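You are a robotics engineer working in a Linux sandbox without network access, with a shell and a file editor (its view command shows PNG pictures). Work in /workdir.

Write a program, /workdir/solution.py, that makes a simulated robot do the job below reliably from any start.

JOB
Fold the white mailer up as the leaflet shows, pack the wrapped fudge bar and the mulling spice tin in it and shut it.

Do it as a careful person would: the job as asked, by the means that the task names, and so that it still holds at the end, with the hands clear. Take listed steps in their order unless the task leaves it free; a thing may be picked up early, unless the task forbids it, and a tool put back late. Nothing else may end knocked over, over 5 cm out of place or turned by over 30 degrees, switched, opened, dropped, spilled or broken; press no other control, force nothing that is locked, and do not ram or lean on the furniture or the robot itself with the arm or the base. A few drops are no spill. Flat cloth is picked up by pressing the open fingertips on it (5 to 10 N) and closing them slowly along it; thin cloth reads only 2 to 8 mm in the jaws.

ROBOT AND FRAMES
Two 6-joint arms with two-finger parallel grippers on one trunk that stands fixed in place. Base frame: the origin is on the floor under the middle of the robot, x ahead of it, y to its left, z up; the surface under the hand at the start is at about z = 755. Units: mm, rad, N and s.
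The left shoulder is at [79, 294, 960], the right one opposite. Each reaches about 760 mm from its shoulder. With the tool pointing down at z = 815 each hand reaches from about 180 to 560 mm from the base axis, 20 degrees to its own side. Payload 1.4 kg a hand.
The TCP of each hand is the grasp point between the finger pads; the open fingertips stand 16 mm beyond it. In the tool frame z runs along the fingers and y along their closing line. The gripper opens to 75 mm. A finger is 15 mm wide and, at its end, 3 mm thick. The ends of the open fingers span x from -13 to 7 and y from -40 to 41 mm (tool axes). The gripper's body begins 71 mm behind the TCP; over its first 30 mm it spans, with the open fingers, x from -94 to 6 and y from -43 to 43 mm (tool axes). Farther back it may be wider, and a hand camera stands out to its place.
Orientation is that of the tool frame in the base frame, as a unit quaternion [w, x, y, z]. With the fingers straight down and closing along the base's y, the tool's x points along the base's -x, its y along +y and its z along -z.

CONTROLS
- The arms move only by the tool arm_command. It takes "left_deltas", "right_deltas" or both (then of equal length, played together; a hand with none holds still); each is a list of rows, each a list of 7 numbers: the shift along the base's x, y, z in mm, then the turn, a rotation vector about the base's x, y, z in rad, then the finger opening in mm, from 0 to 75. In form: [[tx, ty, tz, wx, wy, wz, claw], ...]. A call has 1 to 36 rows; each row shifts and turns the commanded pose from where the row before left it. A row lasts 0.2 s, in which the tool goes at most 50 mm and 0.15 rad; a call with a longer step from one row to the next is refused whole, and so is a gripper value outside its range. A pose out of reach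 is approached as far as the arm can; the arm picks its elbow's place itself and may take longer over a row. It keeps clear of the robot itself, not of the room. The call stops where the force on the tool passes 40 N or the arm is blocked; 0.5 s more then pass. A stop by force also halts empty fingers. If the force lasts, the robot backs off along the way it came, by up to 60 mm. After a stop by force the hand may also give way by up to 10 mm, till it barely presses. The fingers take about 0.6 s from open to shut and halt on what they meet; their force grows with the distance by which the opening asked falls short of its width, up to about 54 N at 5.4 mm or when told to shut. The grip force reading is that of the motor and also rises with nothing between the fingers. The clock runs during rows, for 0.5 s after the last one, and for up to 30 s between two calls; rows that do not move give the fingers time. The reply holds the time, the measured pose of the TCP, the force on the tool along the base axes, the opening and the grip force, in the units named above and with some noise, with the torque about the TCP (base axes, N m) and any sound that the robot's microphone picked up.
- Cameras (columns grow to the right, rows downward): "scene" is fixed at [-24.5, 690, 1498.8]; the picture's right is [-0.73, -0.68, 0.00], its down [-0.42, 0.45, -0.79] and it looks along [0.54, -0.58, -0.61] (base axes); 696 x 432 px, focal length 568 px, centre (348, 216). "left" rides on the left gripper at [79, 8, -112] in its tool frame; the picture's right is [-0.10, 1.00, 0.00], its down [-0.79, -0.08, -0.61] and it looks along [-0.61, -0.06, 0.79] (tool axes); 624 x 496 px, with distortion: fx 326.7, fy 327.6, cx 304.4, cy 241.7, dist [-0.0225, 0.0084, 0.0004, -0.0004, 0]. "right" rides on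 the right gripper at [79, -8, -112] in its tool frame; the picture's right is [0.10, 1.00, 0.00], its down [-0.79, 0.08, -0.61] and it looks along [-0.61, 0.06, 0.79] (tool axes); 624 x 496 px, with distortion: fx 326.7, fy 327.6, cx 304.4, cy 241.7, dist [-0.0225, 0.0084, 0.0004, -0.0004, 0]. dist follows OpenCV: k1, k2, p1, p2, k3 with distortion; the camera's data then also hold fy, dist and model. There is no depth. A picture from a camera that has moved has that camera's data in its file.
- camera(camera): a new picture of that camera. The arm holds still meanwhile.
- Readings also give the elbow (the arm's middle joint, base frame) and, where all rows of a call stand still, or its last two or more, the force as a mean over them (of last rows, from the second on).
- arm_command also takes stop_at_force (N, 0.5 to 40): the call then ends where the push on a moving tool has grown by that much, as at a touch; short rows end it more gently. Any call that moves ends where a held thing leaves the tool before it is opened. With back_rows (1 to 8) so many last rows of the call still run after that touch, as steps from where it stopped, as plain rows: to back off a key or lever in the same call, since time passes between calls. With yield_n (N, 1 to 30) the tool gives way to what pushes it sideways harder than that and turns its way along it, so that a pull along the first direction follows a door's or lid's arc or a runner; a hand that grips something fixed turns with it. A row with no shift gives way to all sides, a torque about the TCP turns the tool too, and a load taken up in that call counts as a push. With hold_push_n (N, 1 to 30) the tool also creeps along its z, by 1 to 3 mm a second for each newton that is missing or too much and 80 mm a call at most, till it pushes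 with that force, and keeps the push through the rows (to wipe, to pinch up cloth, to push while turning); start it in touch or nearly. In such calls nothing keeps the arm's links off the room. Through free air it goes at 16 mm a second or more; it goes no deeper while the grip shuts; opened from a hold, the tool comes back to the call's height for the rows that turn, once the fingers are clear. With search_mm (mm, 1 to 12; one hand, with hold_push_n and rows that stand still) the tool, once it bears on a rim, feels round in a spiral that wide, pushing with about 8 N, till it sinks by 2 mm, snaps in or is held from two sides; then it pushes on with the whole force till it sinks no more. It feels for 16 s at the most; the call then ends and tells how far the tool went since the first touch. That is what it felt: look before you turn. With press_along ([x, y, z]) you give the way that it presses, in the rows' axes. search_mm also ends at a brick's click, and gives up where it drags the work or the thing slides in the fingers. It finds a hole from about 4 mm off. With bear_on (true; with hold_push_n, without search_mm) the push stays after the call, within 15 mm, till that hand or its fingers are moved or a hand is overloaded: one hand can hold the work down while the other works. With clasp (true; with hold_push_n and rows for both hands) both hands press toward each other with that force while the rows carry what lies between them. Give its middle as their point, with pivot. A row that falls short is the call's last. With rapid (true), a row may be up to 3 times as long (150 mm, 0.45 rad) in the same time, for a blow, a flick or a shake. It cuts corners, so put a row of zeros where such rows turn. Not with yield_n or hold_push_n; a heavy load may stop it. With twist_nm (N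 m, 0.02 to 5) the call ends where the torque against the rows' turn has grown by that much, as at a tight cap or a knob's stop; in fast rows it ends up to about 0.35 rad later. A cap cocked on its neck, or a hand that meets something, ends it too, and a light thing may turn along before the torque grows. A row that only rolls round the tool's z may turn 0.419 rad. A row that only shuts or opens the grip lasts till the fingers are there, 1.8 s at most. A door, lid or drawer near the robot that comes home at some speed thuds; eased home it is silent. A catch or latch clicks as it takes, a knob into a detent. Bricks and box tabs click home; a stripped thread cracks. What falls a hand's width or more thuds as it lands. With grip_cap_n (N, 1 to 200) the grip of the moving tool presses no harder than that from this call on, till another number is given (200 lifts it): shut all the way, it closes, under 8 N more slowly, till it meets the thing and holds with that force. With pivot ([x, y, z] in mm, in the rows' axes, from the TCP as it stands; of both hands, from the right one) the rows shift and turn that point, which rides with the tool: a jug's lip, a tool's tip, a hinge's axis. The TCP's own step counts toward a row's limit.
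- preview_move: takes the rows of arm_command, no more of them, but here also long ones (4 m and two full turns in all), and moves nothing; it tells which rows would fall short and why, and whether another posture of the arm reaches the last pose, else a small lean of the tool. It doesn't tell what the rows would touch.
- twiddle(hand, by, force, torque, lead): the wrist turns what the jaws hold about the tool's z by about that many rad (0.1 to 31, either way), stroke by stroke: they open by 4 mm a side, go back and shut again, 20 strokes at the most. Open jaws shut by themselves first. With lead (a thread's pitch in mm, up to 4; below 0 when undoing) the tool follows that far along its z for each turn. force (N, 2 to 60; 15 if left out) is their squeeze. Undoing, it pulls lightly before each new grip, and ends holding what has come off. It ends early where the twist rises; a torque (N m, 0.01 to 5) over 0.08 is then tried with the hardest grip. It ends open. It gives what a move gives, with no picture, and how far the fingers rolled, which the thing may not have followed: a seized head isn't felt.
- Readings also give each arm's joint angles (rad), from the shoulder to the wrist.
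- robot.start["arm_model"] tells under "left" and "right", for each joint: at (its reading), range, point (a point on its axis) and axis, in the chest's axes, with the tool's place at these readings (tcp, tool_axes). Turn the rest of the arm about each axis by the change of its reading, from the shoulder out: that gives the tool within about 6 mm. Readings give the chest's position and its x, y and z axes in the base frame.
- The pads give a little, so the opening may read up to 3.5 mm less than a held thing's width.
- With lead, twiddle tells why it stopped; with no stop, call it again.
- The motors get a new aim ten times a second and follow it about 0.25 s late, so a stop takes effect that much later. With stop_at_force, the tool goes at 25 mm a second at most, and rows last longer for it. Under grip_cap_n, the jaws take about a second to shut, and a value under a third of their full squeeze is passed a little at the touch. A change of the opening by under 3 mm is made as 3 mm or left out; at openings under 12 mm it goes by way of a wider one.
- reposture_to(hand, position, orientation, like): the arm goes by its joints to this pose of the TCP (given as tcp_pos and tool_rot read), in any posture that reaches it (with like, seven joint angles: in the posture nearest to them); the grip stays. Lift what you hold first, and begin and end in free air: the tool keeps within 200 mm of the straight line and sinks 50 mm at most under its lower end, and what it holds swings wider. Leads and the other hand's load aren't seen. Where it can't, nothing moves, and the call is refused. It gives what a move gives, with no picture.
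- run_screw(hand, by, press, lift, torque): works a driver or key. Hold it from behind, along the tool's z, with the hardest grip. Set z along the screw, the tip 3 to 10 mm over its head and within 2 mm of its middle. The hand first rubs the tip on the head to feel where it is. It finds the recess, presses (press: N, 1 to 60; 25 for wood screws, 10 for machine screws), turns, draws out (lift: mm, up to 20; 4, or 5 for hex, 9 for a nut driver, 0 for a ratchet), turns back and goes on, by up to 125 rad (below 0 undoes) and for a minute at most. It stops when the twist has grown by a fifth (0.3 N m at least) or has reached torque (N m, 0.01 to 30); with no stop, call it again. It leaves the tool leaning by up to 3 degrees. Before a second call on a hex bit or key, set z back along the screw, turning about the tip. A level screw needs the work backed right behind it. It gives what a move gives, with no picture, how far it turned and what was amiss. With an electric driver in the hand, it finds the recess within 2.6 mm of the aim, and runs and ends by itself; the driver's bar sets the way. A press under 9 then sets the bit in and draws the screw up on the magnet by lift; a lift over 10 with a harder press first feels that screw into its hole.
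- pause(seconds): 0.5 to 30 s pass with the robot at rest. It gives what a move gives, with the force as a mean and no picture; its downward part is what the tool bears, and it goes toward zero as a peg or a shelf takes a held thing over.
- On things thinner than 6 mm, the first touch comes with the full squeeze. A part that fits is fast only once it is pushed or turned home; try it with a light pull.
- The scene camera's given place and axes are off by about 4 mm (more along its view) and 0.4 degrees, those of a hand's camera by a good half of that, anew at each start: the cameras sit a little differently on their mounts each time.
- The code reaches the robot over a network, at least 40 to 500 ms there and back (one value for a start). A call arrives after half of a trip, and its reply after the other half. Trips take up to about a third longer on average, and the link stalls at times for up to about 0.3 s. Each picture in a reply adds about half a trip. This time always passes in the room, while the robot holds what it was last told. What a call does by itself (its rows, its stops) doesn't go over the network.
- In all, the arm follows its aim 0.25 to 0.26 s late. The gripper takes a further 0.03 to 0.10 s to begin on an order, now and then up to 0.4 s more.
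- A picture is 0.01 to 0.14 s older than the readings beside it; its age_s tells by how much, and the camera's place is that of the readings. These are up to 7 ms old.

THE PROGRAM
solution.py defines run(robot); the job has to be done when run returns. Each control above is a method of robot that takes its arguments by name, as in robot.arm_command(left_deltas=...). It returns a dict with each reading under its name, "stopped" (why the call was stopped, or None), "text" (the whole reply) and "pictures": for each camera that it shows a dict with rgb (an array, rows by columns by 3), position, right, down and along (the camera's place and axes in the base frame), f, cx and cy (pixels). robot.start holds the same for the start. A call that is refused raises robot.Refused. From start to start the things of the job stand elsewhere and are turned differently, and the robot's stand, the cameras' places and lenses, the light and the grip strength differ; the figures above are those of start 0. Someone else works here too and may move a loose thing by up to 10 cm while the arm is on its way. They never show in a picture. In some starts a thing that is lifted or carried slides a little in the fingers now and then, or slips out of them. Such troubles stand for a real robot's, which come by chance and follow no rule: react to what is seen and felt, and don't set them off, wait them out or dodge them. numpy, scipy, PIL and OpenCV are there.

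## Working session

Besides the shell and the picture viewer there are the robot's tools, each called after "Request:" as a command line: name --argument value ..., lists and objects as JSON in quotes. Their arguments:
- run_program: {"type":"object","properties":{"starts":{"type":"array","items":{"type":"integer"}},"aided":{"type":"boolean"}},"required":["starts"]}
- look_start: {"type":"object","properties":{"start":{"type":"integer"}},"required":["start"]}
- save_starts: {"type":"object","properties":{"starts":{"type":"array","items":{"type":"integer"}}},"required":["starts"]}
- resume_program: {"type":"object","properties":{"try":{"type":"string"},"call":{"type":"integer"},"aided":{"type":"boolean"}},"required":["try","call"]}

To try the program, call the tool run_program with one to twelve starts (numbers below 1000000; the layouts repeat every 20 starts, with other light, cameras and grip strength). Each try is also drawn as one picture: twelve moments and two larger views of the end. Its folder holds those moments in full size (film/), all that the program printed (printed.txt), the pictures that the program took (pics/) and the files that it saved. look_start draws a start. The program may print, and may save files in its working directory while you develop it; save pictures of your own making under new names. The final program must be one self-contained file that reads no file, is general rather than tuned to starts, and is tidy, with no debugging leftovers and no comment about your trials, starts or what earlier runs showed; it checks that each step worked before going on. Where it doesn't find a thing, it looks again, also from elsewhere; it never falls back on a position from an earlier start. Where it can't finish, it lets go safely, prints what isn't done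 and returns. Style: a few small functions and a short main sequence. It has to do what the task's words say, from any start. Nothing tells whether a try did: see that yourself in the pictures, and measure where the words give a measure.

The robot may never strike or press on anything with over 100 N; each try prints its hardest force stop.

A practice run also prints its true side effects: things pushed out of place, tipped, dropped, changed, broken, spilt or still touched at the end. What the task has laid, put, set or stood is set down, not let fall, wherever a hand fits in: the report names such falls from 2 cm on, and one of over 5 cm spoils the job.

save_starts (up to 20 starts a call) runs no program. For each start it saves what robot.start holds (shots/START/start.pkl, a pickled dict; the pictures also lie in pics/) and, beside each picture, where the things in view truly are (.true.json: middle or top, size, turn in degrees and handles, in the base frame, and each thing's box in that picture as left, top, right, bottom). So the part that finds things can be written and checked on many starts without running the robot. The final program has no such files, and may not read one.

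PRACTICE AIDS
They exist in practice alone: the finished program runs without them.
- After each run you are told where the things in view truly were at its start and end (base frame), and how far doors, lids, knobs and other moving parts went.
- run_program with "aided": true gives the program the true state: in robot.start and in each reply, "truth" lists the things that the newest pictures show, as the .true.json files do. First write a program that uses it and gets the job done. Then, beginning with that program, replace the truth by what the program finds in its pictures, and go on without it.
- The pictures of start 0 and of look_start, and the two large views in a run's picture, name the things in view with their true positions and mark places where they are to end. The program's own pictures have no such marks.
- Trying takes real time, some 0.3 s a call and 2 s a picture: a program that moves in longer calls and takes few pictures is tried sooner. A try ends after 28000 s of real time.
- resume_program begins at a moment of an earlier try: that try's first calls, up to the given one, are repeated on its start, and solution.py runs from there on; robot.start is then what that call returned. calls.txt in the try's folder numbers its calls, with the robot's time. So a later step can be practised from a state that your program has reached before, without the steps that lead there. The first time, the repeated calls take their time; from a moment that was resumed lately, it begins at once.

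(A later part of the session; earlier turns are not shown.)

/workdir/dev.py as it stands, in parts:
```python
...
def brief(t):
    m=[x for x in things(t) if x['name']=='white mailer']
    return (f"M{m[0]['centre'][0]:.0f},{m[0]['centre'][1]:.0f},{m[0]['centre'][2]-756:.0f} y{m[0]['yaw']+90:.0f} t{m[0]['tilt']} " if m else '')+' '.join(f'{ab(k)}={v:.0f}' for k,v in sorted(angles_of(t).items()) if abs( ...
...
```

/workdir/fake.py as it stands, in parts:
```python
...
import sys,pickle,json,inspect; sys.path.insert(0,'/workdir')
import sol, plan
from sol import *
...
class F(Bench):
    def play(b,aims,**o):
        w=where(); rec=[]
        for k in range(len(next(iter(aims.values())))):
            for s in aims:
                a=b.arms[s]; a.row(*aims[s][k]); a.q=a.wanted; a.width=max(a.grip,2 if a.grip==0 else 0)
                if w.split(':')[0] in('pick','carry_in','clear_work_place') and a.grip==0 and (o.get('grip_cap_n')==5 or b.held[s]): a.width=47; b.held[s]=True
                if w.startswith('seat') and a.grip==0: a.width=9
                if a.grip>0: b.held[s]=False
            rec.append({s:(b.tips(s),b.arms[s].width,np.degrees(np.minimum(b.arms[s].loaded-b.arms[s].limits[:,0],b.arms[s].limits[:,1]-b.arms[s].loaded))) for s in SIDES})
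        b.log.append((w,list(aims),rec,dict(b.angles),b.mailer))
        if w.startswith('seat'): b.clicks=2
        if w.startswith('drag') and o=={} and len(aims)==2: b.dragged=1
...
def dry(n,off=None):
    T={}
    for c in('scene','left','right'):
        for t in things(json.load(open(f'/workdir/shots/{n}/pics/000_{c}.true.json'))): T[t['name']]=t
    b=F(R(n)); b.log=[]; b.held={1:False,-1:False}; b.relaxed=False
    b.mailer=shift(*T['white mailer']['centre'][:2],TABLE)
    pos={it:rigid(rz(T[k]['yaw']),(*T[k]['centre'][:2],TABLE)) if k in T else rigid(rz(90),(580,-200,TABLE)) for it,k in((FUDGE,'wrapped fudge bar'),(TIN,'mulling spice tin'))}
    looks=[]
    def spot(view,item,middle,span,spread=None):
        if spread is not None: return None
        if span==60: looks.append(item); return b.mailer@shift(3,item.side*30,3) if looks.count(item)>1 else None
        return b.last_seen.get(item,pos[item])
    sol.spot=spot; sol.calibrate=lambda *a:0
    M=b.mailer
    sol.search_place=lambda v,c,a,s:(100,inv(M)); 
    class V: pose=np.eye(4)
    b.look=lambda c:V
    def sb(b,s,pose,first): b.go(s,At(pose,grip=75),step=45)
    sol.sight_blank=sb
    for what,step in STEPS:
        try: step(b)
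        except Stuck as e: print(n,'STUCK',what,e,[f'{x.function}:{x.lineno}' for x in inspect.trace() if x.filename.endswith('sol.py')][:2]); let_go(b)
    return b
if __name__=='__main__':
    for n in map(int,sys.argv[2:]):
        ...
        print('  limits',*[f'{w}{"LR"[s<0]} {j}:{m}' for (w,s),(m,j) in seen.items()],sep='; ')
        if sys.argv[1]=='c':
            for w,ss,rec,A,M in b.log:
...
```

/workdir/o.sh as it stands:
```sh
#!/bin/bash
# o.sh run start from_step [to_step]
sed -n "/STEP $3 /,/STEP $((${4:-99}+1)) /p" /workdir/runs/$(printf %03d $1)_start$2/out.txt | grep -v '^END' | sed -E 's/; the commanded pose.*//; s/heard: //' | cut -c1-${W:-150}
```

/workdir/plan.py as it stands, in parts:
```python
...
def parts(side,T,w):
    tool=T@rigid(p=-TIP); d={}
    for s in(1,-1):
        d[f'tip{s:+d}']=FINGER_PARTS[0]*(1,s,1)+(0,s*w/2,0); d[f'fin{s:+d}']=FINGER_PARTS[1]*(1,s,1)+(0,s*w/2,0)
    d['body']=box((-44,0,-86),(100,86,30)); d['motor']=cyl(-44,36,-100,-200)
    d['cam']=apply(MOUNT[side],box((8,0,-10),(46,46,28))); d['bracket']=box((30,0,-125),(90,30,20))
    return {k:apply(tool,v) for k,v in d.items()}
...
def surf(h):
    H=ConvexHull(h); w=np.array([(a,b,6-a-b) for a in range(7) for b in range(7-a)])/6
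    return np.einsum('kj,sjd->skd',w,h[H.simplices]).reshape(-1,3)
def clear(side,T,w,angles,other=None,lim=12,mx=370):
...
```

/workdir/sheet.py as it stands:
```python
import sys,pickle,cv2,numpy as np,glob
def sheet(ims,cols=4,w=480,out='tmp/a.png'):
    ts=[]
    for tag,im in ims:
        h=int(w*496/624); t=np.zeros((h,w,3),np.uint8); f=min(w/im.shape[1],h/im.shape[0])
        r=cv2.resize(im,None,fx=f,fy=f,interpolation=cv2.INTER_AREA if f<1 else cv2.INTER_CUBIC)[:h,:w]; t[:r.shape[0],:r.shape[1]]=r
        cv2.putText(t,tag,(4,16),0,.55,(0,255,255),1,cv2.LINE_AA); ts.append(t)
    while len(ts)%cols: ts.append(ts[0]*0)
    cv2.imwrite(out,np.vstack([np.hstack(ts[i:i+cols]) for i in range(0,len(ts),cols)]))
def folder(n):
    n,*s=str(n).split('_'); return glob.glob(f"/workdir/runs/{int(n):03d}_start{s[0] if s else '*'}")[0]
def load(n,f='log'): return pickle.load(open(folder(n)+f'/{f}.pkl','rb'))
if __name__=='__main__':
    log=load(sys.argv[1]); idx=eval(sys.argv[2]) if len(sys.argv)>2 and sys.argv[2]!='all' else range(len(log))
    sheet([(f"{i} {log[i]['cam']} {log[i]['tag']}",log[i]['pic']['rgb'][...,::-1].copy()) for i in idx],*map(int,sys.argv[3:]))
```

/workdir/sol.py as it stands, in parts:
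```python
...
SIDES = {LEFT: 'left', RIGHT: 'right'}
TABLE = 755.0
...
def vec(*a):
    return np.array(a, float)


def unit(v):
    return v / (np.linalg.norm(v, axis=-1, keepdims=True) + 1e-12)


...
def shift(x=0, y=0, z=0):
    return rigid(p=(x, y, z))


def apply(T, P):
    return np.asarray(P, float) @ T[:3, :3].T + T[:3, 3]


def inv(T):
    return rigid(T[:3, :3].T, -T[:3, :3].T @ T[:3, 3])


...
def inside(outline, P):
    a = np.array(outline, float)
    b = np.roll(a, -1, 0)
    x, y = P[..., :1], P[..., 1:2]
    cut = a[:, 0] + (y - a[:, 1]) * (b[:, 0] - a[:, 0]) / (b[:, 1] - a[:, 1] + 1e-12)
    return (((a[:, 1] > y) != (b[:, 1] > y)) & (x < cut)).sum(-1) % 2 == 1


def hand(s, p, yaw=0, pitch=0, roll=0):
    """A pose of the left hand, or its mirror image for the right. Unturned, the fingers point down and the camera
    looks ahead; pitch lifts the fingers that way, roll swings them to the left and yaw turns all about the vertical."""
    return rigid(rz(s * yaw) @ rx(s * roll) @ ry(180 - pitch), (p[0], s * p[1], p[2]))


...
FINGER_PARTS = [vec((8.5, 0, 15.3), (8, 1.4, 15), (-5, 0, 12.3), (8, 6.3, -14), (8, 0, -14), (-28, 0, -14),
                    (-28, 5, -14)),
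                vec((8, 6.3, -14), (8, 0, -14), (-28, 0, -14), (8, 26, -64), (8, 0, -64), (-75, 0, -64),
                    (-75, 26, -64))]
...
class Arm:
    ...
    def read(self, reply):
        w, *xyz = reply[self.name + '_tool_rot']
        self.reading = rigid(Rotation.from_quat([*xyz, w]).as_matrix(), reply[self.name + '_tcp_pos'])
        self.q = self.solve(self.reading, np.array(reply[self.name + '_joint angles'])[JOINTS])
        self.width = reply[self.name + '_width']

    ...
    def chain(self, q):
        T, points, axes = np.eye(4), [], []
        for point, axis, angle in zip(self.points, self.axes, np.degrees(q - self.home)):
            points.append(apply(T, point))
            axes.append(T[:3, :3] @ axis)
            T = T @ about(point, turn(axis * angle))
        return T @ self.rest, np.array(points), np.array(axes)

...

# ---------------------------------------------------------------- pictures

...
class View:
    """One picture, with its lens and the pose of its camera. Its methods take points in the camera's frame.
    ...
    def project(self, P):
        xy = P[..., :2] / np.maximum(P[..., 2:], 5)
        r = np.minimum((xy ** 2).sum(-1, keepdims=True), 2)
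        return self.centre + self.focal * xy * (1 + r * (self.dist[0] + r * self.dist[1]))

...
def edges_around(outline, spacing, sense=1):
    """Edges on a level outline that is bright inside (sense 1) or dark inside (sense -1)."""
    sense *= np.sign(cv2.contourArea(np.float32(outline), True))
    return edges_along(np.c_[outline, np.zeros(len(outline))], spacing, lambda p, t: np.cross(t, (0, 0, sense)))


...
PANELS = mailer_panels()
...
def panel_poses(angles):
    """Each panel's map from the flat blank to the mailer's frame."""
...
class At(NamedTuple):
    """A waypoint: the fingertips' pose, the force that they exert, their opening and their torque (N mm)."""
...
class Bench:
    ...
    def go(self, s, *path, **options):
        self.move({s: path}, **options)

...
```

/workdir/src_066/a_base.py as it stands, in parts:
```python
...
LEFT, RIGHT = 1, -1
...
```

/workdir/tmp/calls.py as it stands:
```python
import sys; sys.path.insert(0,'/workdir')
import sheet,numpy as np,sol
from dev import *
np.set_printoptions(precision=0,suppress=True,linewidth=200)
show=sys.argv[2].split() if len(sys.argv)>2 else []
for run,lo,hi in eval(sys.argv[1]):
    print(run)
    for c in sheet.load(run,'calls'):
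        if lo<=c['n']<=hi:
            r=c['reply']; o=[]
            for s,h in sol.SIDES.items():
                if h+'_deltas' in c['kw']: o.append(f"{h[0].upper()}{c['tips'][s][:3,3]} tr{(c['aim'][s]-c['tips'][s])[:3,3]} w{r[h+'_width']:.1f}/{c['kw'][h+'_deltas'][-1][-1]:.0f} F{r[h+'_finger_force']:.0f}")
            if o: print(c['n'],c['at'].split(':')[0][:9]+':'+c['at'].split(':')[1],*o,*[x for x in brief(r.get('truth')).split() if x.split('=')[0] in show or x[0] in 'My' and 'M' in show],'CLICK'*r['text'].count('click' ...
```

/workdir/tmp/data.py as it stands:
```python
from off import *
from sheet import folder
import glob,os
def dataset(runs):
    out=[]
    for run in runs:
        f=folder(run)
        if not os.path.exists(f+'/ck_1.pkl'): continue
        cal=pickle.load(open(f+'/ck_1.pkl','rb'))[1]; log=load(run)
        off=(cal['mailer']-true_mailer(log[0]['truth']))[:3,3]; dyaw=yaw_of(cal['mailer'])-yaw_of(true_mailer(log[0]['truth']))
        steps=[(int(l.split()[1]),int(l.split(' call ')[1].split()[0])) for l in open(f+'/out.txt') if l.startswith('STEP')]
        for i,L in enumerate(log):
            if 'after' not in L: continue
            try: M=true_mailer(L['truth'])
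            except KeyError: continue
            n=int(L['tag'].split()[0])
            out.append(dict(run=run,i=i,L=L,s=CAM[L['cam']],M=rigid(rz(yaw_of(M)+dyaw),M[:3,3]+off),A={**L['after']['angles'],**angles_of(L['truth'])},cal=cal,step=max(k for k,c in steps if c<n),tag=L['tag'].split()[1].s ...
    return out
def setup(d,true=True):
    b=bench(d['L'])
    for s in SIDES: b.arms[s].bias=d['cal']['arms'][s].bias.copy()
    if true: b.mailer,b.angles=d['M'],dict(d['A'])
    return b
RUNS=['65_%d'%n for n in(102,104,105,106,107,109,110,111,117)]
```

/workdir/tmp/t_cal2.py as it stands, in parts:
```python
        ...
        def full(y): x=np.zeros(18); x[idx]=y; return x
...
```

View /workdir/tmp/a.png

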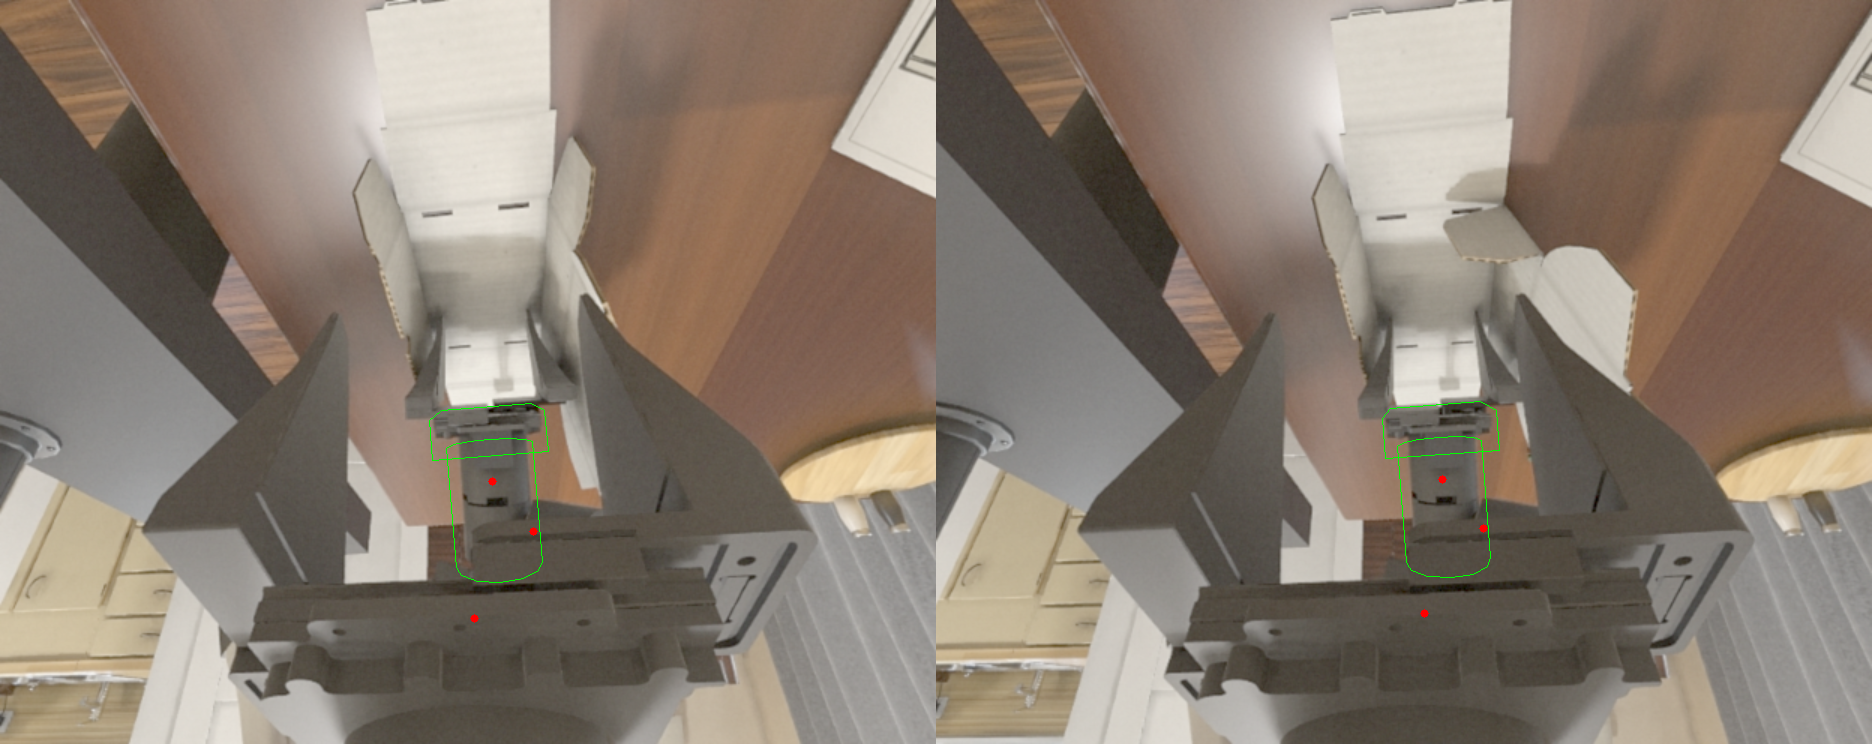

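```bash
cd /workdir; cat > clr.py <<'E'
"""Clearances of whole arms in the dry run (development only)."""
import sys; sys.path.insert(0,'/workdir')
import numpy as np, sol, fake
from sol import *
from scipy.spatial import ConvexHull
def tube(a,b,r):
    z=unit(b-a); x=unit(np.cross(z,(.3,.5,.8))); y=np.cross(z,x)
    return np.array([p+r*(x*np.cos(t)+y*np.sin(t)) for t in np.arange(10)*np.pi/5 for p in(a,b)])
def box(c,s): return np.array([(x,y,z) for x in(-1,1) for y in(-1,1) for z in(-1,1)])*np.array(s)/2+c
def parts(arm,q,w):
    T,P,A=arm.chain(q); d={}
    for s in(1,-1):
        d[f'tip{s:+d}']=FINGER_PARTS[0]*(1,s,1)+(0,s*w/2,0); d[f'fin{s:+d}']=FINGER_PARTS[1]*(1,s,1)+(0,s*w/2,0)
    d['body']=box((-44,0,-86),(100,86,30)); d['motor']=tube(vec(-44,0,-100),vec(-44,0,-200),34)
    d['cam']=apply(arm.mount,box((8,0,-10),(46,46,28))); d['bracket']=box((30,0,-125),(90,30,20))
    d={k:apply(T,v) for k,v in d.items()}
    c=apply(T,(-44,0,-166)); out=unit(P[4]-c)
    d['J5']=tube(c+30*out,c+98*out,31); d['J4']=np.vstack([tube(P[3]-38*A[3],P[3]+38*A[3],33),tube(c+40*out,c+60*out,31)])
    d['fore']=tube(P[2],P[3],35)
    return d
def fill(outline,sp=5):
    o=np.array(outline,float); g=np.stack(np.meshgrid(*[np.arange(a,b,sp) for a,b in zip(o.min(0),o.max(0))]),-1).reshape(-1,2)
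    e=edges_around(outline+outline[:1],3)[:,0,:2]; P=np.vstack([g[inside(outline,g)],e,o]); return np.c_[P,np.full(len(P),1.5)]
CLOUD={n:fill(p[3]) for n,p in PANELS.items()}
def eq(h): return ConvexHull(h).equations
def dist(e,P): return (P@e[:,:3].T+e[:,3]).max(1).min()
def surf(h):
    w=np.array([(a,b,4-a-b) for a in range(5) for b in range(5-a)])/4
    return np.einsum('kj,sjd->skd',w,h[ConvexHull(h).simplices]).reshape(-1,3)
def stand(M):
    x,y=M[:2]; return np.array([(x+318+a,y+220+b,TABLE+z) for a,z in((0,0),(128,265),(193,0)) for b in(-210,210)])
def check(b,rec,A,M,ss,home,lim=6,only=None):
    out={}; E=eq(stand(home)); plate=eq(box((-40,0,TABLE+80),(400,890,46))); pp=panel_poses(A)
    cl={n:apply(M@pp[n],CLOUD[n]) for n in PANELS}; cl={n:P for n,P in cl.items() if P[:,2].max()>TABLE+4}
    def note(k,d,l):
        if d<l and (not only or any(o in k for o in only)): out[k]=min(out.get(k,999),round(d))
    for r in rec[::2]+rec[-1:]:
        ps={s:parts(b.arms[s],r[s][3],r[s][1]) for s in SIDES}
        for s in ss:
            for k,h in ps[s].items():
                H='LR'[s<0]+' '+k; note(H+'/stand',dist(E,h),25); note(H+'/robot',dist(plate,h),15)
                if k[:3]=='tip': continue
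                note(H+'/table',h[:,2].min()-TABLE,lim); e=eq(h)
                for n,P in cl.items(): note(f'{H}/{n}',dist(e,P)-1.5,lim)
                for j,g in ps[-s].items():
                    if np.linalg.norm(g.mean(0)-h.mean(0))<200: note(f'{H}/other {j}',dist(e,surf(g)),20)
    return out
if __name__=='__main__':
    only=sys.argv[1].split()
    for n in map(int,sys.argv[2:]):
        b=fake.dry(n); print('start',n); seen={}
        for w,ss,rec,A,M in b.log:
            for k,d in check(b,rec,A,M,ss,b.home,only=only).items(): seen.setdefault(w,{}); seen[w][k]=min(d,seen[w].get(k,999))
        for w,o in seen.items(): print('  ',w,'; '.join(f'{k} {d}' for k,d in o.items()))
E
python3 - <<'E'
import re
s=open('fake.py').read()
s=s.replace("b.arms[s].limits[:,1]-b.arms[s].loaded))) for s in SIDES})","b.arms[s].limits[:,1]-b.arms[s].loaded)),b.arms[s].q) for s in SIDES})")
s=s.replace("    M=b.mailer\n","    M=b.mailer; b.home=M[:3,3]\n")
s=s.replace("import sol, plan","import sol").split("        if sys.argv[1]=='c'")[0]
open('fake.py','w').write(s)
import sys; sys.path.insert(0,'.')
import clr,cv2,pickle,numpy as np
from sol import *
p=pickle.load(open('shots/11/start.pkl','rb'))['pictures']['scene']; v=View(p); im=v.rgb.copy()
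for u in v.project(apply(inv(v.pose),clr.stand((275,80)))): cv2.circle(im,tuple(u.astype(int).tolist()),2,(255,0,0),-1)
cv2.imwrite('tmp/a.png',cv2.resize(im[30:230,300:500,::-1],None,fx=2,fy=2))
E
time python3 clr.py "J5 J4 fore stand" 15 2
```

```text
start 15
   raise_lid:911 L J5/stand 16
   raise_lid:913 L J5/stand 5; L body/stand 22
   raise_lid:915 L body/stand 20; L J5/stand 4
   raise_lid:916 L J5/stand 14
   push_back_wall:974 L J5/stand -9; L body/stand 8
   push:969 L body/stand 11; L J5/stand 0
   holding_floor:815 R J5/flap -16; R J4/flap 4
   holding_floor:816 R J5/flap -16; R J4/flap 4
   holding_floor:819 R J5/flap -16; R J4/flap 4
start 2
   raise_lid:911 L J5/stand 16
   raise_lid:913 L J5/stand 5; L body/stand 22
   raise_lid:915 L body/stand 20; L J5/stand 4
   raise_lid:916 L J5/stand 14
   push_back_wall:974 L J5/stand -9; L body/stand 8
   push:969 L body/stand 11; L J5/stand 0
   holding_floor:815 R J5/flap -16; R J4/flap 4
   holding_floor:816 R J5/flap -16; R J4/flap 4
   holding_floor:819 R J5/flap -16; R J4/flap 4
real	0m21.123s
user	0m21.025s
sys	0m0.260s
```

View /workdir/tmp/a.png

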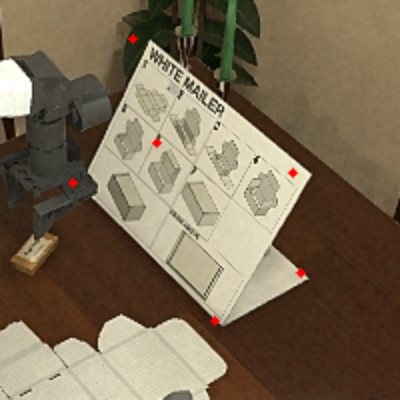

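```bash
cd /workdir; sed -i 's/(128,265)/(136,265)/' clr.py; cat > tmp/p1.py <<'E'
import sys; sys.path.insert(0,'/workdir')
import clr,fake,numpy as np,sol
from sol import *
b=fake.F(fake.R(15)); b.log=[]; b.held={1:False,-1:False}; b.home=(275,80)
def test(s,pose,w,A,mx=385,lim=14):
    b.mailer=shift(mx,0,TABLE); b.log=[]; b.go(-s,At(hand(-s,(0,330,250)),grip=0)); b.go(s,At(pose,grip=w)); r=b.log[-1][2][-1:]
    o=clr.check(b,r,{**dict.fromkeys(PANELS,0),**A},b.mailer,[s],b.home,lim)
    return '; '.join(f'{k[2:]} {d}' for k,d in o.items() if 'table' not in k)+f' lim{r[0][s][2].min():.0f}J{r[0][s][2].argmin()+1}'
if __name__=='__main__':
  A={'front':88,'back':88,'left front ear':90,'left back ear':88}
  for y,yaw,pitch in((22,-90,35),(22,-80,35),(22,-72,35),(22,-72,28),(30,-70,30),(22,-65,28),(10,-70,35),(22,-60,25)):
    for s in SIDES: print(y,yaw,pitch,s,test(s,hand(s,(-5,y,3),yaw,pitch),75,A))
E
python3 tmp/p1.py
```

```text
22 -90 35 1 fin+1/back -1; fin+1/lid -3; fin+1/left wing 6; fin-1/front -9; body/front 7; J5/lid 7; J5/flap -21; J4/lid 7; J4/flap -1 lim60J5
22 -90 35 -1 fin+1/front -9; fin-1/back -1; fin-1/lid -3; fin-1/right wing 6; body/front 7; J5/lid 7; J5/flap -22; J4/lid 7; J4/flap -1 lim60J5
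22 -80 35 1 fin+1/back 6; fin+1/lid -3; fin+1/left back ear 6; fin+1/left wing 3; fin-1/front -11; body/front 6; body/lid 11; body/left back ear 11; J5/flap -11; J4/flap 7 lim60J3
22 -80 35 -1 fin+1/front -11; fin-1/back 6; fin-1/lid -3; fin-1/right back ear 7; fin-1/right wing 3; body/front 6; body/lid 11; cam/right front ear 13; J5/flap -12; J4/flap 8 lim60J3
22 -72 35 1 fin+1/back 10; fin+1/lid -3; fin+1/left back ear 1; fin+1/left wing 7; fin-1/front -11; body/front 6; body/lid 8; body/left back ear 8; J5/flap -5; J4/flap 14 lim57J3
22 -72 35 -1 fin+1/front -10; fin-1/back 10; fin-1/lid -3; fin-1/right wing 8; body/front 6; body/lid 8; cam/right front ear 9; J5/flap -4; J4/flap 14 lim57J3
22 -72 28 1 fin+1/back 8; fin+1/lid -5; fin+1/left back ear 8; fin+1/left wing 8; fin-1/front -11; body/front 11; body/lid 5; body/flap 11; J5/flap -10; J4/flap 9 lim65J3
22 -72 28 -1 fin+1/front -11; fin-1/back 8; fin-1/lid -6; fin-1/right wing 8; body/front 11; body/lid 5; body/flap 11; cam/right front ear 9; J5/flap -9; J4/flap 9 lim65J3
30 -70 30 1 fin+1/back 9; fin+1/lid -5; fin+1/left back ear 0; fin+1/left wing 7; fin-1/front -11; body/front 9; body/lid 5; body/flap 12; body/left back ear 13; J5/flap -7; J4/flap 11 lim61J3
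30 -70 30 -1 fin+1/front -11; fin-1/back 9; fin-1/lid -5; fin-1/right wing 7; body/front 9; body/lid 6; body/flap 12; J5/flap -7; J4/flap 12 lim61J3
22 -65 28 1 fin+1/back 9; fin+1/lid -5; fin+1/left back ear 4; fin+1/left wing 10; fin-1/front -11; body/front 10; body/lid 2; body/flap 10; body/left back ear 13; J5/flap -6; J4/flap 12 lim63J3
22 -65 28 -1 fin+1/front -11; fin-1/back 9; fin-1/lid -5; fin-1/right wing 10; body/front 10; body/lid 3; body/flap 10; cam/right front ear 8; J5/flap -5; J4/flap 13 lim63J3
10 -70 35 1 fin+1/back 11; fin+1/lid -3; fin+1/left back ear 8; fin+1/left wing 11; fin-1/front -11; body/front 6; body/lid 7; J5/flap -1 lim58J3
10 -70 35 -1 fin+1/front -10; fin-1/back 11; fin-1/lid -3; fin-1/right wing 11; body/front 6; body/lid 8; cam/right front ear -3; J5/flap -2 lim58J3
22 -60 25 1 fin+1/back 7; fin+1/lid -6; fin+1/left back ear 5; fin+1/left wing 12; fin-1/front -10; body/front 12; body/lid -1; body/flap 12; J5/flap -7; J4/flap 11 lim66J3
22 -60 25 -1 fin+1/front -10; fin-1/back 7; fin-1/lid -7; fin-1/right wing 12; body/front 12; body/lid -2; body/flap 11; cam/right front ear 11; J5/flap -6; J4/flap 11 lim66J3
```

```bash
cd /workdir; cat sub.py; cat > tmp/p2.py <<'E'
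from p1 import *
for y in (192,175,165,155):
  for back in (50,90,120,149):
    print(y,back,test(RIGHT,hand(RIGHT,(5,y,3),-90,38),75,{'front':88,'back':back,'lid':10,'right back ear':-9,'right front ear':-11},370))
for back,lid in((80,25),(90,25),(100,25)):
  for p in ((-10,30,-80,35),(-10,50,-70,40),(-15,110,-80,40)):
    print(back,p,test(RIGHT,hand(RIGHT,(p[0],p[1],3),*p[2:]),0,{'back':back,'lid':lid},297))
A={'front':88,'back':88,'left front ear':90,'left back ear':88}
for x,y,yaw,pitch,roll,w in((3,22,-85,35,12,75),(5,22,-85,35,14,70),(8,22,-85,33,12,0),(0,22,-80,33,10,0)):
    for s in SIDES: print(x,y,yaw,pitch,s,test(s,hand(s,(x,y,3+w/2*np.sin(np.radians(roll))),yaw,pitch,roll),w,A))
E
cd tmp; python3 p2.py
```

```text
def sub(f,a,b,n=1):
    f={'a':'src/a_base.py','b':'src/b_bench.py','c':'src/c_steps.py'}.get(f,f); f='/workdir/'+f
    t=open(f).read(); assert t.count(a)==n,(f,a,t.count(a)); open(f,'w').write(t.replace(a,b))
def between(f,a,b,new):
    """Replace from the start of a up to (not including) b."""
    f={'a':'src/a_base.py','b':'src/b_bench.py','c':'src/c_steps.py'}.get(f,f); f='/workdir/'+f
    t=open(f).read(); assert t.count(a)==1,(a,t.count(a)); i=t.index(a); j=t.index(b,i+1) if b else len(t); open(f,'w').write(t[:i]+new+t[j:])
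192 50  lim36J6
192 90  lim36J6
192 120  lim36J6
192 149  lim36J6
175 50  lim40J6
175 90 body/right wing 12 lim40J6
175 120  lim40J6
175 149  lim40J6
165 50  lim42J6
165 90 body/right wing 4 lim42J6
165 120  lim42J6
165 149  lim42J6
155 50  lim44J6
155 90 fin-1/right wing 6; body/right wing -2 lim44J6
155 120 fin+1/right wing 7; fin-1/right back ear 8; body/right wing 10 lim44J6
155 149 fin+1/right wing 13 lim44J6
80 (-10, 30, -80, 35) fin-1/lid 14; body/lid 2; body/flap 4; J5/flap -28; J4/flap -10 lim38J3
80 (-10, 50, -70, 40) fin-1/lid 12; body/lid 4; body/flap 5; body/right wing 11; J5/flap -12; J4/flap 12 lim28J3
80 (-15, 110, -80, 40) body/lid 14; body/right wing 9 lim23J3
90 (-10, 30, -80, 35) fin-1/lid 3; body/lid -16; body/flap 1; body/right wing 1; motor/lid -7; motor/flap -11; motor/right wing -4; J5/lid 6; J5/flap -11; J5/right wing 14; J4/flap -20 lim38J3
90 (-10, 50, -70, 40) fin-1/lid 4; fin-1/right wing 13; body/lid -13; body/flap 0; body/right wing -5; motor/lid 8; motor/flap 11; motor/right wing 7; J5/flap -8; J4/flap -6 lim28J3
90 (-15, 110, -80, 40) fin-1/right wing 6; body/lid 10; body/right wing -12; motor/right wing 11 lim23J3
100 (-10, 30, -80, 35) fin+1/lid 5; fin-1/lid -5; fin-1/right wing 11; body/lid -16; body/flap -7; body/right wing -11; motor/lid -30; motor/flap -32; motor/right wing -24; bracket/lid 7; bracket/right wing -2; J4/flap 8 lim38J3
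100 (-10, 50, -70, 40) fin+1/lid 5; fin+1/flap 13; fin-1/lid -4; fin-1/right wing 6; body/lid -16; body/flap -7; body/right wing -15; motor/lid -13; motor/flap -11; motor/right wing -18; bracket/right wing 12; J5/flap 9; J4/flap 12 lim28J3
100 (-15, 110, -80, 40) fin+1/right wing 7; fin-1/right wing -3; body/lid 7; body/right wing -16; motor/right wing 6 lim23J3
3 22 -85 35 1 fin+1/back 10; fin+1/lid 7; fin+1/flap 14; fin+1/left wing 6; fin-1/front -10; body/front 4; J5/flap 8 lim53J3
3 22 -85 35 -1 fin+1/front -10; fin-1/back 10; fin-1/lid 7; fin-1/flap 14; fin-1/right wing 6; body/front 4; J5/flap 8 lim53J3
5 22 -85 35 1 fin+1/back 12; fin+1/lid 10; fin+1/left wing 9; fin-1/front -12; body/front 3; J5/flap 11 lim52J3
5 22 -85 35 -1 fin+1/front -12; fin-1/back 12; fin-1/lid 10; fin-1/right wing 9; body/front 3; J5/flap 11 lim52J3
8 22 -85 33 1 fin-1/front 11; body/front 2; J5/flap 3 lim55J3
8 22 -85 33 -1 fin+1/front 12; body/front 2; J5/flap 4 lim55J3
0 22 -80 33 1 fin-1/front 6; body/front 2; J5/flap 9 lim54J3
0 22 -80 33 -1 fin+1/front 6; body/front 2; cam/right front ear 10; J5/flap 9 lim54J3
```

```bash
cd /workdir; for r in 120 132 139 128; do n=$(grep 'STEP 15' runs/066_start$r/out.txt | sed -E 's/.*call ([0-9]+).*/\1/'); python3 tmp/calls.py "[('66_$r',$n+11,$n+21)]" "M lid flap back LW RW" | grep -v ' leaning'; done
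```

```text
66_120
547 shut_lid:1394 L[ 23.   2. 209.] tr[ 2. -2. -3.] w73.9/74 F0 M383,-1,0 y0 back=90 flap=69 LW=91 lid=-1 RW=96  
548 shut_lid:1395 L[ 27.   1. 207.] tr[-1. -1. -0.] w73.9/74 F0 M383,-1,0 y0 back=90 flap=69 LW=91 lid=-1 RW=96  
549 shut_lid:1395 L[ 25.  -2. 204.] tr[1. 2. 2.] w73.9/74 F0 M383,-1,0 y0 back=90 flap=69 LW=91 lid=-1 RW=96  
550 shut_lid:1396 L[-18.   8. 141.] tr[ 0. -8.  3.] w74.2/74 F1 M372,4,1 y7 back=91 flap=69 LW=91 lid=15 RW=91  
551 shut_lid:1397 L[-23.   4. 128.] tr[-10.  -4. -12.] w74.6/74 F3 M371,4,0 y7 back=91 flap=79 LW=91 lid=22 RW=91  
552 tuck_flap:1380 L[  2.   8. 132.] tr[-21.  -8. -19.] w64.8/50 F2 M367,3,0 y7 back=90 flap=100 LW=91 lid=4 RW=90  STOP
553 tuck_flap:1380 R[-16. -90.  62.] tr[12.  3.  2.] w64.3/64 F0 M367,4,0 y8 back=90 flap=94 LW=91 lid=4 RW=90  
554 tuck_flap:1380 L[-11.   2. 115.] tr[-8. -2. -3.] w54.7/50 F2 M344,2,0 y3 back=91 flap=117 LW=90 lid=-1 RW=90  STOP
555 tuck_flap:1380 R[ -30. -112.   31.] tr[26. 25. 33.] w64.3/64 F0 M344,2,0 y3 back=91 flap=117 LW=90 lid=-1 RW=90  
556 tuck_flap:1380 L[-12.   1. 107.] tr[-7. -1.  5.] w47.3/50 F38 M334,2,1 y1 back=90 flap=120 LW=90 lid=-4 RW=90  
557 tuck_flap:1380 L[-12.   1. 106.] tr[-4. -1.  4.] w47.3/44 F31 M335,3,1 y1 back=90 flap=122 LW=90 lid=-1 RW=90  
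66_132
505 shut_lid:1394 L[ 26.   3. 208.] tr[-0. -3. -2.] w74.1/74 F0 M378,0,0 y0 back=90 flap=60 LW=92 RW=92  
506 shut_lid:1395 L[ 27.   0. 208.] tr[-1. -0. -1.] w74.1/74 F0 M378,0,0 y0 back=90 flap=60 LW=92 RW=92  
507 shut_lid:1395 L[ 25.  -1. 206.] tr[0. 1. 1.] w74.1/74 F0 M378,0,0 y0 back=90 flap=60 LW=92 RW=92  
508 shut_lid:1396 L[-14.   1. 143.] tr[-4. -1.  1.] w74.3/74 F2 M377,0,0 y0 back=91 flap=60 LW=92 lid=19 RW=92  
509 shut_lid:1397 L[-17.  -2. 129.] tr[-16.   2. -14.] w74.3/74 F4 M377,0,0 y0 back=91 flap=75 LW=92 lid=26 RW=92  
510 tuck_flap:1380 L[  8.  -1. 138.] tr[-27.   1. -26.] w67.3/50 F1 M379,1,0 y2 back=91 flap=90 LW=91 lid=11 RW=92  STOP
511 tuck_flap:1380 R[ -2. -88.  64.] tr[-0.  1. -0.] w63.6/64 F0 M379,1,0 y2 back=91 flap=90 LW=91 lid=11 RW=92  
512 tuck_flap:1380 L[ 17.  -2. 130.] tr[-36.   2. -18.] w56.2/50 F2 M372,2,0 y2 back=90 flap=110 LW=91 lid=4 RW=92  STOP
513 tuck_flap:1380 R[ -6. -88.  63.] tr[4. 0. 1.] w63.8/64 F0 M372,2,0 y2 back=90 flap=110 LW=91 lid=4 RW=92  
514 tuck_flap:1380 L[ 14.  -1. 123.] tr[-34.   1. -10.] w48.3/50 F11 M368,2,0 y2 back=91 flap=122 LW=91 lid=4 RW=92  
515 tuck_flap:1380 L[ 15.   1. 110.] tr[-31.  -1.  -0.] w42.4/44 F2 M365,3,0 y4 back=91 flap=133 LW=91 lid=8 RW=92  STOP
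66_139
540 shut_lid:1394 L[ 23.   1. 206.] tr[ 3. -1.  1.] w74.4/74 F0 M375,1,0 y1 back=90 flap=75 LW=92 RW=90  
541 shut_lid:1395 L[ 27.  -1. 207.] tr[-2.  1. -1.] w74.4/74 F0 M375,1,0 y1 back=90 flap=75 LW=92 RW=90  
542 shut_lid:1395 L[ 25.   1. 205.] tr[ 0. -1.  1.] w74.4/74 F0 M375,1,0 y1 back=90 flap=75 LW=92 RW=90  
543 shut_lid:1396 L[-17.   5. 142.] tr[-1. -5.  2.] w74.6/74 F1 M368,5,1 y5 back=91 flap=75 LW=92 lid=16 RW=89  
544 shut_lid:1397 L[-24.   1. 129.] tr[ -9.  -1. -14.] w71.5/74 F4 M368,5,0 y5 back=91 flap=82 LW=92 lid=27 RW=89  
545 tuck_flap:1380 L[ -0.   1. 122.] tr[-19.  -1. -10.] w53.0/50 F1 M362,4,0 y7 back=91 flap=122 LW=92 lid=14 RW=89  STOP
546 tuck_flap:1380 R[ -3. -91.  64.] tr[2. 1. 0.] w64.2/64 F0 M359,4,0 y7 back=91 flap=123 LW=92 lid=11 RW=89  
547 tuck_flap:1380 L[ -3.  -0. 117.] tr[-16.   0.  -5.] w48.3/50 F3 M359,4,0 y7 back=91 flap=128 LW=92 lid=15 RW=89  
548 tuck_flap:1380 L[ -1.  -1. 114.] tr[-15.   1.  -4.] w42.4/44 F1 M359,4,0 y7 back=91 flap=136 LW=92 lid=18 RW=89  STOP
549 tuck_flap:1380 R[ -3. -89.  64.] tr[ 2. -1.  0.] w64.2/64 F0 M359,4,0 y7 back=91 flap=136 LW=92 lid=18 RW=89  
550 tuck_flap:1380 L[ -5.  -1. 112.] tr[-11.   1.  -2.] w43.0/44 F5 M359,4,0 y7 back=91 flap=136 LW=92 lid=20 RW=89  
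66_128
484 shut_lid:1394 L[ 23.  -0. 205.] tr[2. 0. 1.] w74.5/74 F0 M390,6,0 y0 back=90 flap=78 LW=91 lid=-1 RW=90  
485 shut_lid:1395 L[ 25.   3. 205.] tr[ 0. -3.  1.] w74.5/74 F0 M390,6,0 y0 back=90 flap=78 LW=91 lid=-1 RW=90  
486 shut_lid:1395 L[ 25.   0. 203.] tr[ 1. -0.  3.] w74.5/74 F0 M390,6,0 y0 back=90 flap=78 LW=91 lid=-1 RW=90  
487 shut_lid:1396 L[-14.   2. 138.] tr[-4. -2.  6.] w74.8/74 F1 M389,6,0 y0 back=91 flap=78 LW=91 lid=19 RW=90  
488 shut_lid:1397 L[-30.   0. 115.] tr[-3. -0. -0.] w74.5/74 F1 M387,7,0 y2 back=91 flap=78 LW=91 lid=41 RW=90  
489 tuck_flap:1380 L[-24.   2. 108.] tr[ 5. -2.  5.] w50.8/50 F1 M382,8,0 y4 back=91 flap=103 LW=91 lid=48 RW=90  
490 tuck_flap:1380 L[ -9.   1. 108.] tr[-8. -1.  1.] w44.2/44 F0 M382,8,0 y4 back=91 flap=128 LW=91 lid=37 RW=90  
491 tuck_flap:1380 L[ -6.   0. 108.] tr[-7. -0.  1.] w37.5/38 F1 M382,8,0 y4 back=91 flap=137 LW=91 lid=36 RW=90  
492 tuck_flap:1380 L[-10.  -1. 104.] tr[-6.  1. -1.] w37.8/38 F2 M382,8,0 y4 back=91 flap=137 LW=91 lid=40 RW=90  
493 tuck_flap:1380 L[-17.  -2.  96.] tr[-5.  2. -3.] w37.8/38 F2 M382,8,0 y4 back=91 flap=137 LW=91 lid=48 RW=90  
494 tuck_flap:1380 L[-21.  -3.  86.] tr[-4.  3. -4.] w37.8/38 F3 M382,8,0 y4 back=91 flap=136 LW=91 lid=57 RW=90  
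```

```bash
cd /workdir; cat tmp/ov.py | head -30; python3 tmp/ov.py "[('66_138',37),('66_138',33)]" 2 624; python3 - <<'E'
import sheet
from dev import *
L=sheet.load('66_138','log')
for i in (33,37): print(brief(L[i]['truth'])); print({k:round(v) for k,v in L[i]['state']['angles'].items() if abs(v)>0.5})
E
```

```text
from data import *
from sheet import sheet
from dev import ab
def overlay(d,true=False,z=2,full=False):
    s=d['s']; b=setup(d,true)
    try: v=b.sight(s,{} if true else d['L']['loose'])
    except Stuck: v=b.look(s)
    cam=inv(b.mailer)@v.pose
    im=cv2.resize((255*(v.rgb[...,::-1]/255.)**.7).astype('u1'),None,fx=z,fy=z,interpolation=cv2.INTER_CUBIC); P=[]
    for E,c in zip(mailer_edges(cam,b.angles),((0,0,255),(255,100,0))):
        for p in v.project(apply(inv(cam),E)[:,0]): cv2.circle(im,tuple(int(x) for x in np.clip((p+.5)*z,-9999,9999)),2,c,-1); P.append(p)
    P=np.array(P); lo=np.maximum(P.min(0)-15,0)*z; hi=(P.max(0)+15)*z
    return im[int(lo[1]):int(hi[1]),int(lo[0]):int(hi[0])]
if __name__=='__main__':
    want=eval(sys.argv[1]); D={(d['run'],d['i']):d for d in dataset({w[0] for w in want})}
    sheet([(str(w),overlay(D[w[:2]],*w[2:])) for w in want],int(sys.argv[2]),int(sys.argv[3]),'/workdir/tmp/a.png')
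M392,0,1 y-2 t0 back=43 front=83 LBE=1 LFE=-1 LW=25
{'front': 83, 'back': 46, 'left front ear': -11, 'left back ear': -9, 'left wing': 25, 'right front ear': -11, 'right back ear': -9}
M358,-8,1 y8 t0 back=79 front=83 LFE=-1 LW=26 RBE=-1 RI=1 RT=-1
{'front': 82, 'back': 79, 'left front ear': -11, 'left back ear': -9, 'left wing': 25, 'right front ear': -11, 'right back ear': -9}
```

View /workdir/tmp/a.png

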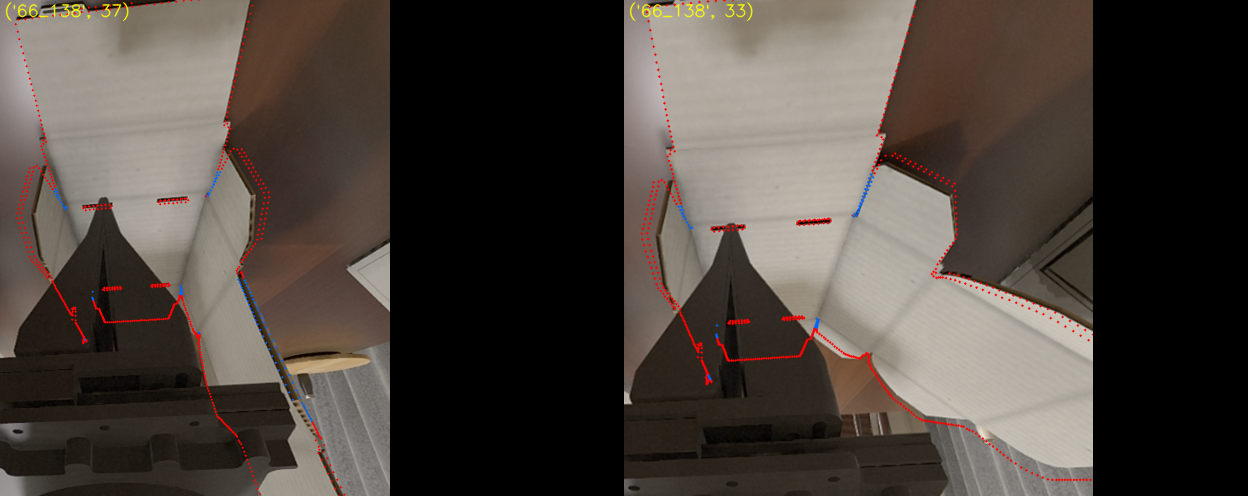

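```bash
cd /workdir; W=170 ./o.sh 66 136 4 6 | head -32; W=170 ./o.sh 66 134 10 11 | head -24
```

```text
STEP 4 fold the front wall up call 95 t184 real278
 #20 97 fold_front:934 L 0.92 M303,22,-2 d-0,0 err4,-2,-0 h1 front=1/-0 back=44/44
 #21 100 drag:847 L 0.92 M304,20,-2 d1,-2 err5,-4,-0 h0 back=44/44
 #22 106 drag:847 L 0.68 0.91 M410,-2,1 d13,-2 err6,-3,0 h-0 back=39/40
 #23 112 drag:847 L 0.92 M401,1,0 d4,1 err6,-2,0 h-0 back=39/40
 #24 115 peel:878 L 0.91 M401,1,0 d0,-0 err6,-2,0 h-2
 #25 127 fold_front:939 L 0.90 M401,3,0 d-0,3 err7,-1,0 h-0 front=4/5 back=39/39
Trouble: the front wall stays flat
 #26 131 fold_front:934 L 0.91 M401,4,0 d-0,0 err7,-0,0 h0 front=5/5 back=38/39
 #27 134 drag:847 L 0.90 M400,1,-0 d-1,-3 err6,-3,-0 h-0 back=39/39
 #28 137 peel:878 L 0.91 M401,2,0 d1,1 err7,-2,0 h-2
 #29 148 fold_front:939 L 0.81 0.81 M400,4,0 d-1,2 err7,-0,0 h1 front=98/20 back=39/39
STEP 5 fold the back wall up call 148 t271 real437
 #30 150 fold_back:986 L 0.76 0.76 M400,4,0 d-1,-0 err7,-0,0 h1 front=100/20 back=38/39
 #31 153 drag:847 L 0.80 0.80 M399,0,0 d-1,-3 err6,-4,0 h0 front!100/20
 #32 159 drag:847 L 0.83 M389,2,1 d7,2 err7,-1,1 h0 front!100/20
 #33 172 fold_back:990 L 0.32 0.75 M367,-2,6 d-22,-3 err5,-2,0 h2 front=55 back=87/87
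 #34 174 fold_back:990 L 0.81 0.71 M368,-2,6 d1,-1 err6,-2,0 h2 front=98/21 back=87/87
STEP 6 fold the left ears in call 174 t336 real547
 #35 176 fold_ears:1042 R 0.77 0.78 M369,-4,6 d1,-3 err7,-4,0 h5 front=98/21 back=87/87
 #36 180 fold_ears:1044 L 0.38 0.79 M365,12,10 d-2,17 err6,-3,0 h1 front=103/20 back=78/79 LFE=-3 LBE=-12/-12 LW=24/25
 #37 182 fold_ears:1044 L 0.72 0.74 M368,14,11 d3,1 err9,-1,1 h2 front=99/20 back=79/79 LFE=-4/0 LBE=-13/-12 LW=23
 #38 189 fold_ears:1049 L 0.79 0.78 M365,13,11 d-3,0 err7,-2,0 h2 front=100/20 back=81/81
 #39 200 fold_ears:1049 L 0.74 0.74 M366,13,11 d1,-0 err8,-3,0 h2 front=99/20 back=69/71
 #40 213 fold_ears:1052 L 0.77 0.76 M364,14,11 d-1,1 err7,-2,-0 h3 front=99/20 back=70/72 LFE=-4/0 LBE=87/89
Trouble: the left ears do not stay in
 #41 217 fold_ears:1042 R 0.78 0.78 M363,14,11 d-2,-0 err6,-2,-0 h5 front=98/20 back=70/72
 #42 221 fold_ears:1044 L 0.77 0.76 M364,14,11 d1,0 err6,-2,-0 h2 front=100/20 back=70/71 LFE=-4/0 LBE=88/89 LW=-2
 #43 223 fold_ears:1049 L 0.80 0.78 M365,15,11 d2,1 err7,-1,-0 h2 front=100/20 back=70/71
 #44 236 fold_ears:1052 L 0.77 0.77 M364,15,11 d-2,0 err6,-2,-0 h2 front=100/20 back=70/72 LFE=-4/0 LBE=88/89
Trouble: the left ears do not stay in
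 #45 240 fold_ears:1042 R 0.78 0.78 M362,14,11 d-1,-0 err4,-3,-0 h5 front=98/20 back=70/72
STEP 10 pack the fudge bar call 308 t703 real1410
 #49 310 pack:1277 L 0.74 0.75 M386,-1,-0 d1,5 err-5,3,1 h-1
 #50 312 look_inside:1150 L 0.65 0.65 M385,-4,-0 d-2,-2 err-6,0,1 h-2
 #50 312 look_inside:1151 fudge bar None true [508. 504. 764.] y-93.0 t0
 #51 315 look_on_table:1162 fudge bar [497. 511. 760.] y87 true [508. 504. 764.] y-93.0 t0
 #52 319 pick:1206 fudge bar [501. 508. 758.] y-93 true [508. 504. 764.] y-93.0 t0
 #53 323 pick:1206 fudge bar [500. 509. 758.] y87 true [508. 504. 764.] y-93.0 t0
 #54 329 carry_in:1264 L 0.52 0.52 0.35 M385,-4,-0 d0,0 err-6,0,1 h-2
Trouble: the mailer is not in sight
 #55 339 pack:1277 L 0.76 0.76 M385,-4,-0 d0,-0 err-6,0,1 h-1
 #56 341 look_inside:1150 L 0.63 0.63 0.63 M385,-4,-0 d-0,-0 err-6,0,1 h-2
 #56 341 look_inside:1151 fudge bar None true [506. 504. 764.] y-93.0 t0
 #57 344 look_on_table:1162 fudge bar [494. 511. 761.] y87 true [506. 504. 764.] y-93.0 t0
 #58 348 pick:1206 fudge bar [499. 508. 758.] y-93 true [506. 504. 764.] y-93.0 t0
 #59 350 pick:1206 fudge bar [497. 511. 757.] y87 true [506. 504. 764.] y-93.0 t0
 #60 356 carry_in:1264 L 0.47 0.47 0.33 M385,-4,-0 d0,0 err-6,0,1 h-2
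Trouble: the mailer is not in sight
 #61 366 pack:1277 L 0.76 0.76 M385,-4,-0 d-0,0 err-6,0,1 h-1
 #62 368 look_inside:1150 L 0.65 0.64 0.64 M385,-4,-0 d-0,-0 err-6,0,1 h-2
 #62 368 look_inside:1151 fudge bar None true [504. 502. 764.] y-94.0 t0
 #63 371 look_on_table:1162 fudge bar [493. 509. 760.] y86 true [504. 502. 764.] y-94.0 t0
 #64 375 pick:1206 fudge bar [497. 506. 757.] y-94 true [504. 502. 764.] y-94.0 t0
 #65 379 pick:1206 fudge bar [496. 507. 757.] y-94 true [504. 502. 764.] y-94.0 t0
 #66 385 carry_in:1264 L 0.58 0.48 0.48 M387,-2,0 d3,1 err-4,2,1 h-4
```

```bash
cd /workdir; cat tmp/data.py; python3 tmp/ov.py "[('66_136',29),('66_134',54),('66_134',50)]" 3 560; python3 - <<'E'
import sheet
from dev import *
L=sheet.load('66_134','log')
for i in (54,): print(brief(L[i]['truth'])); print({k:round(v) for k,v in L[i]['state']['angles'].items() if abs(v)>0.5})
E
```

```text
from off import *
from sheet import folder
import glob,os
def dataset(runs):
    out=[]
    for run in runs:
        f=folder(run)
        if not os.path.exists(f+'/ck_1.pkl'): continue
        cal=pickle.load(open(f+'/ck_1.pkl','rb'))[1]; log=load(run)
        off=(cal['mailer']-true_mailer(log[0]['truth']))[:3,3]; dyaw=yaw_of(cal['mailer'])-yaw_of(true_mailer(log[0]['truth']))
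        steps=[(int(l.split()[1]),int(l.split(' call ')[1].split()[0])) for l in open(f+'/out.txt') if l.startswith('STEP')]
        for i,L in enumerate(log):
            if 'after' not in L: continue
            try: M=true_mailer(L['truth'])
            except KeyError: continue
            n=int(L['tag'].split()[0])
            out.append(dict(run=run,i=i,L=L,s=CAM[L['cam']],M=rigid(rz(yaw_of(M)+dyaw),M[:3,3]+off),A={**L['after']['angles'],**angles_of(L['truth'])},cal=cal,step=max(k for k,c in steps if c<n),tag=L['tag'].split()[1].split(':')[0]))
    return out
def setup(d,true=True):
    b=bench(d['L'])
    for s in SIDES: b.arms[s].bias=d['cal']['arms'][s].bias.copy()
    if true: b.mailer,b.angles=d['M'],dict(d['A'])
    return b
RUNS=['65_%d'%n for n in(102,104,105,106,107,109,110,111,117)]
M391,-4,0 y-1 t0 back=89 front=89 LBE=90 LFE=90 LI=97 LO=90 LT=82 LW=-3 RI=97 RT=83 RW=-1
{'front': 88, 'back': 88, 'left front ear': 90, 'left back ear': 90, 'left outer': 90, 'left top': 82, 'left inner': 98, 'right front ear': 90, 'right back ear': 90, 'right wing': 2, 'right outer': 90, 'right top': 82, 'right inner': 98}
```

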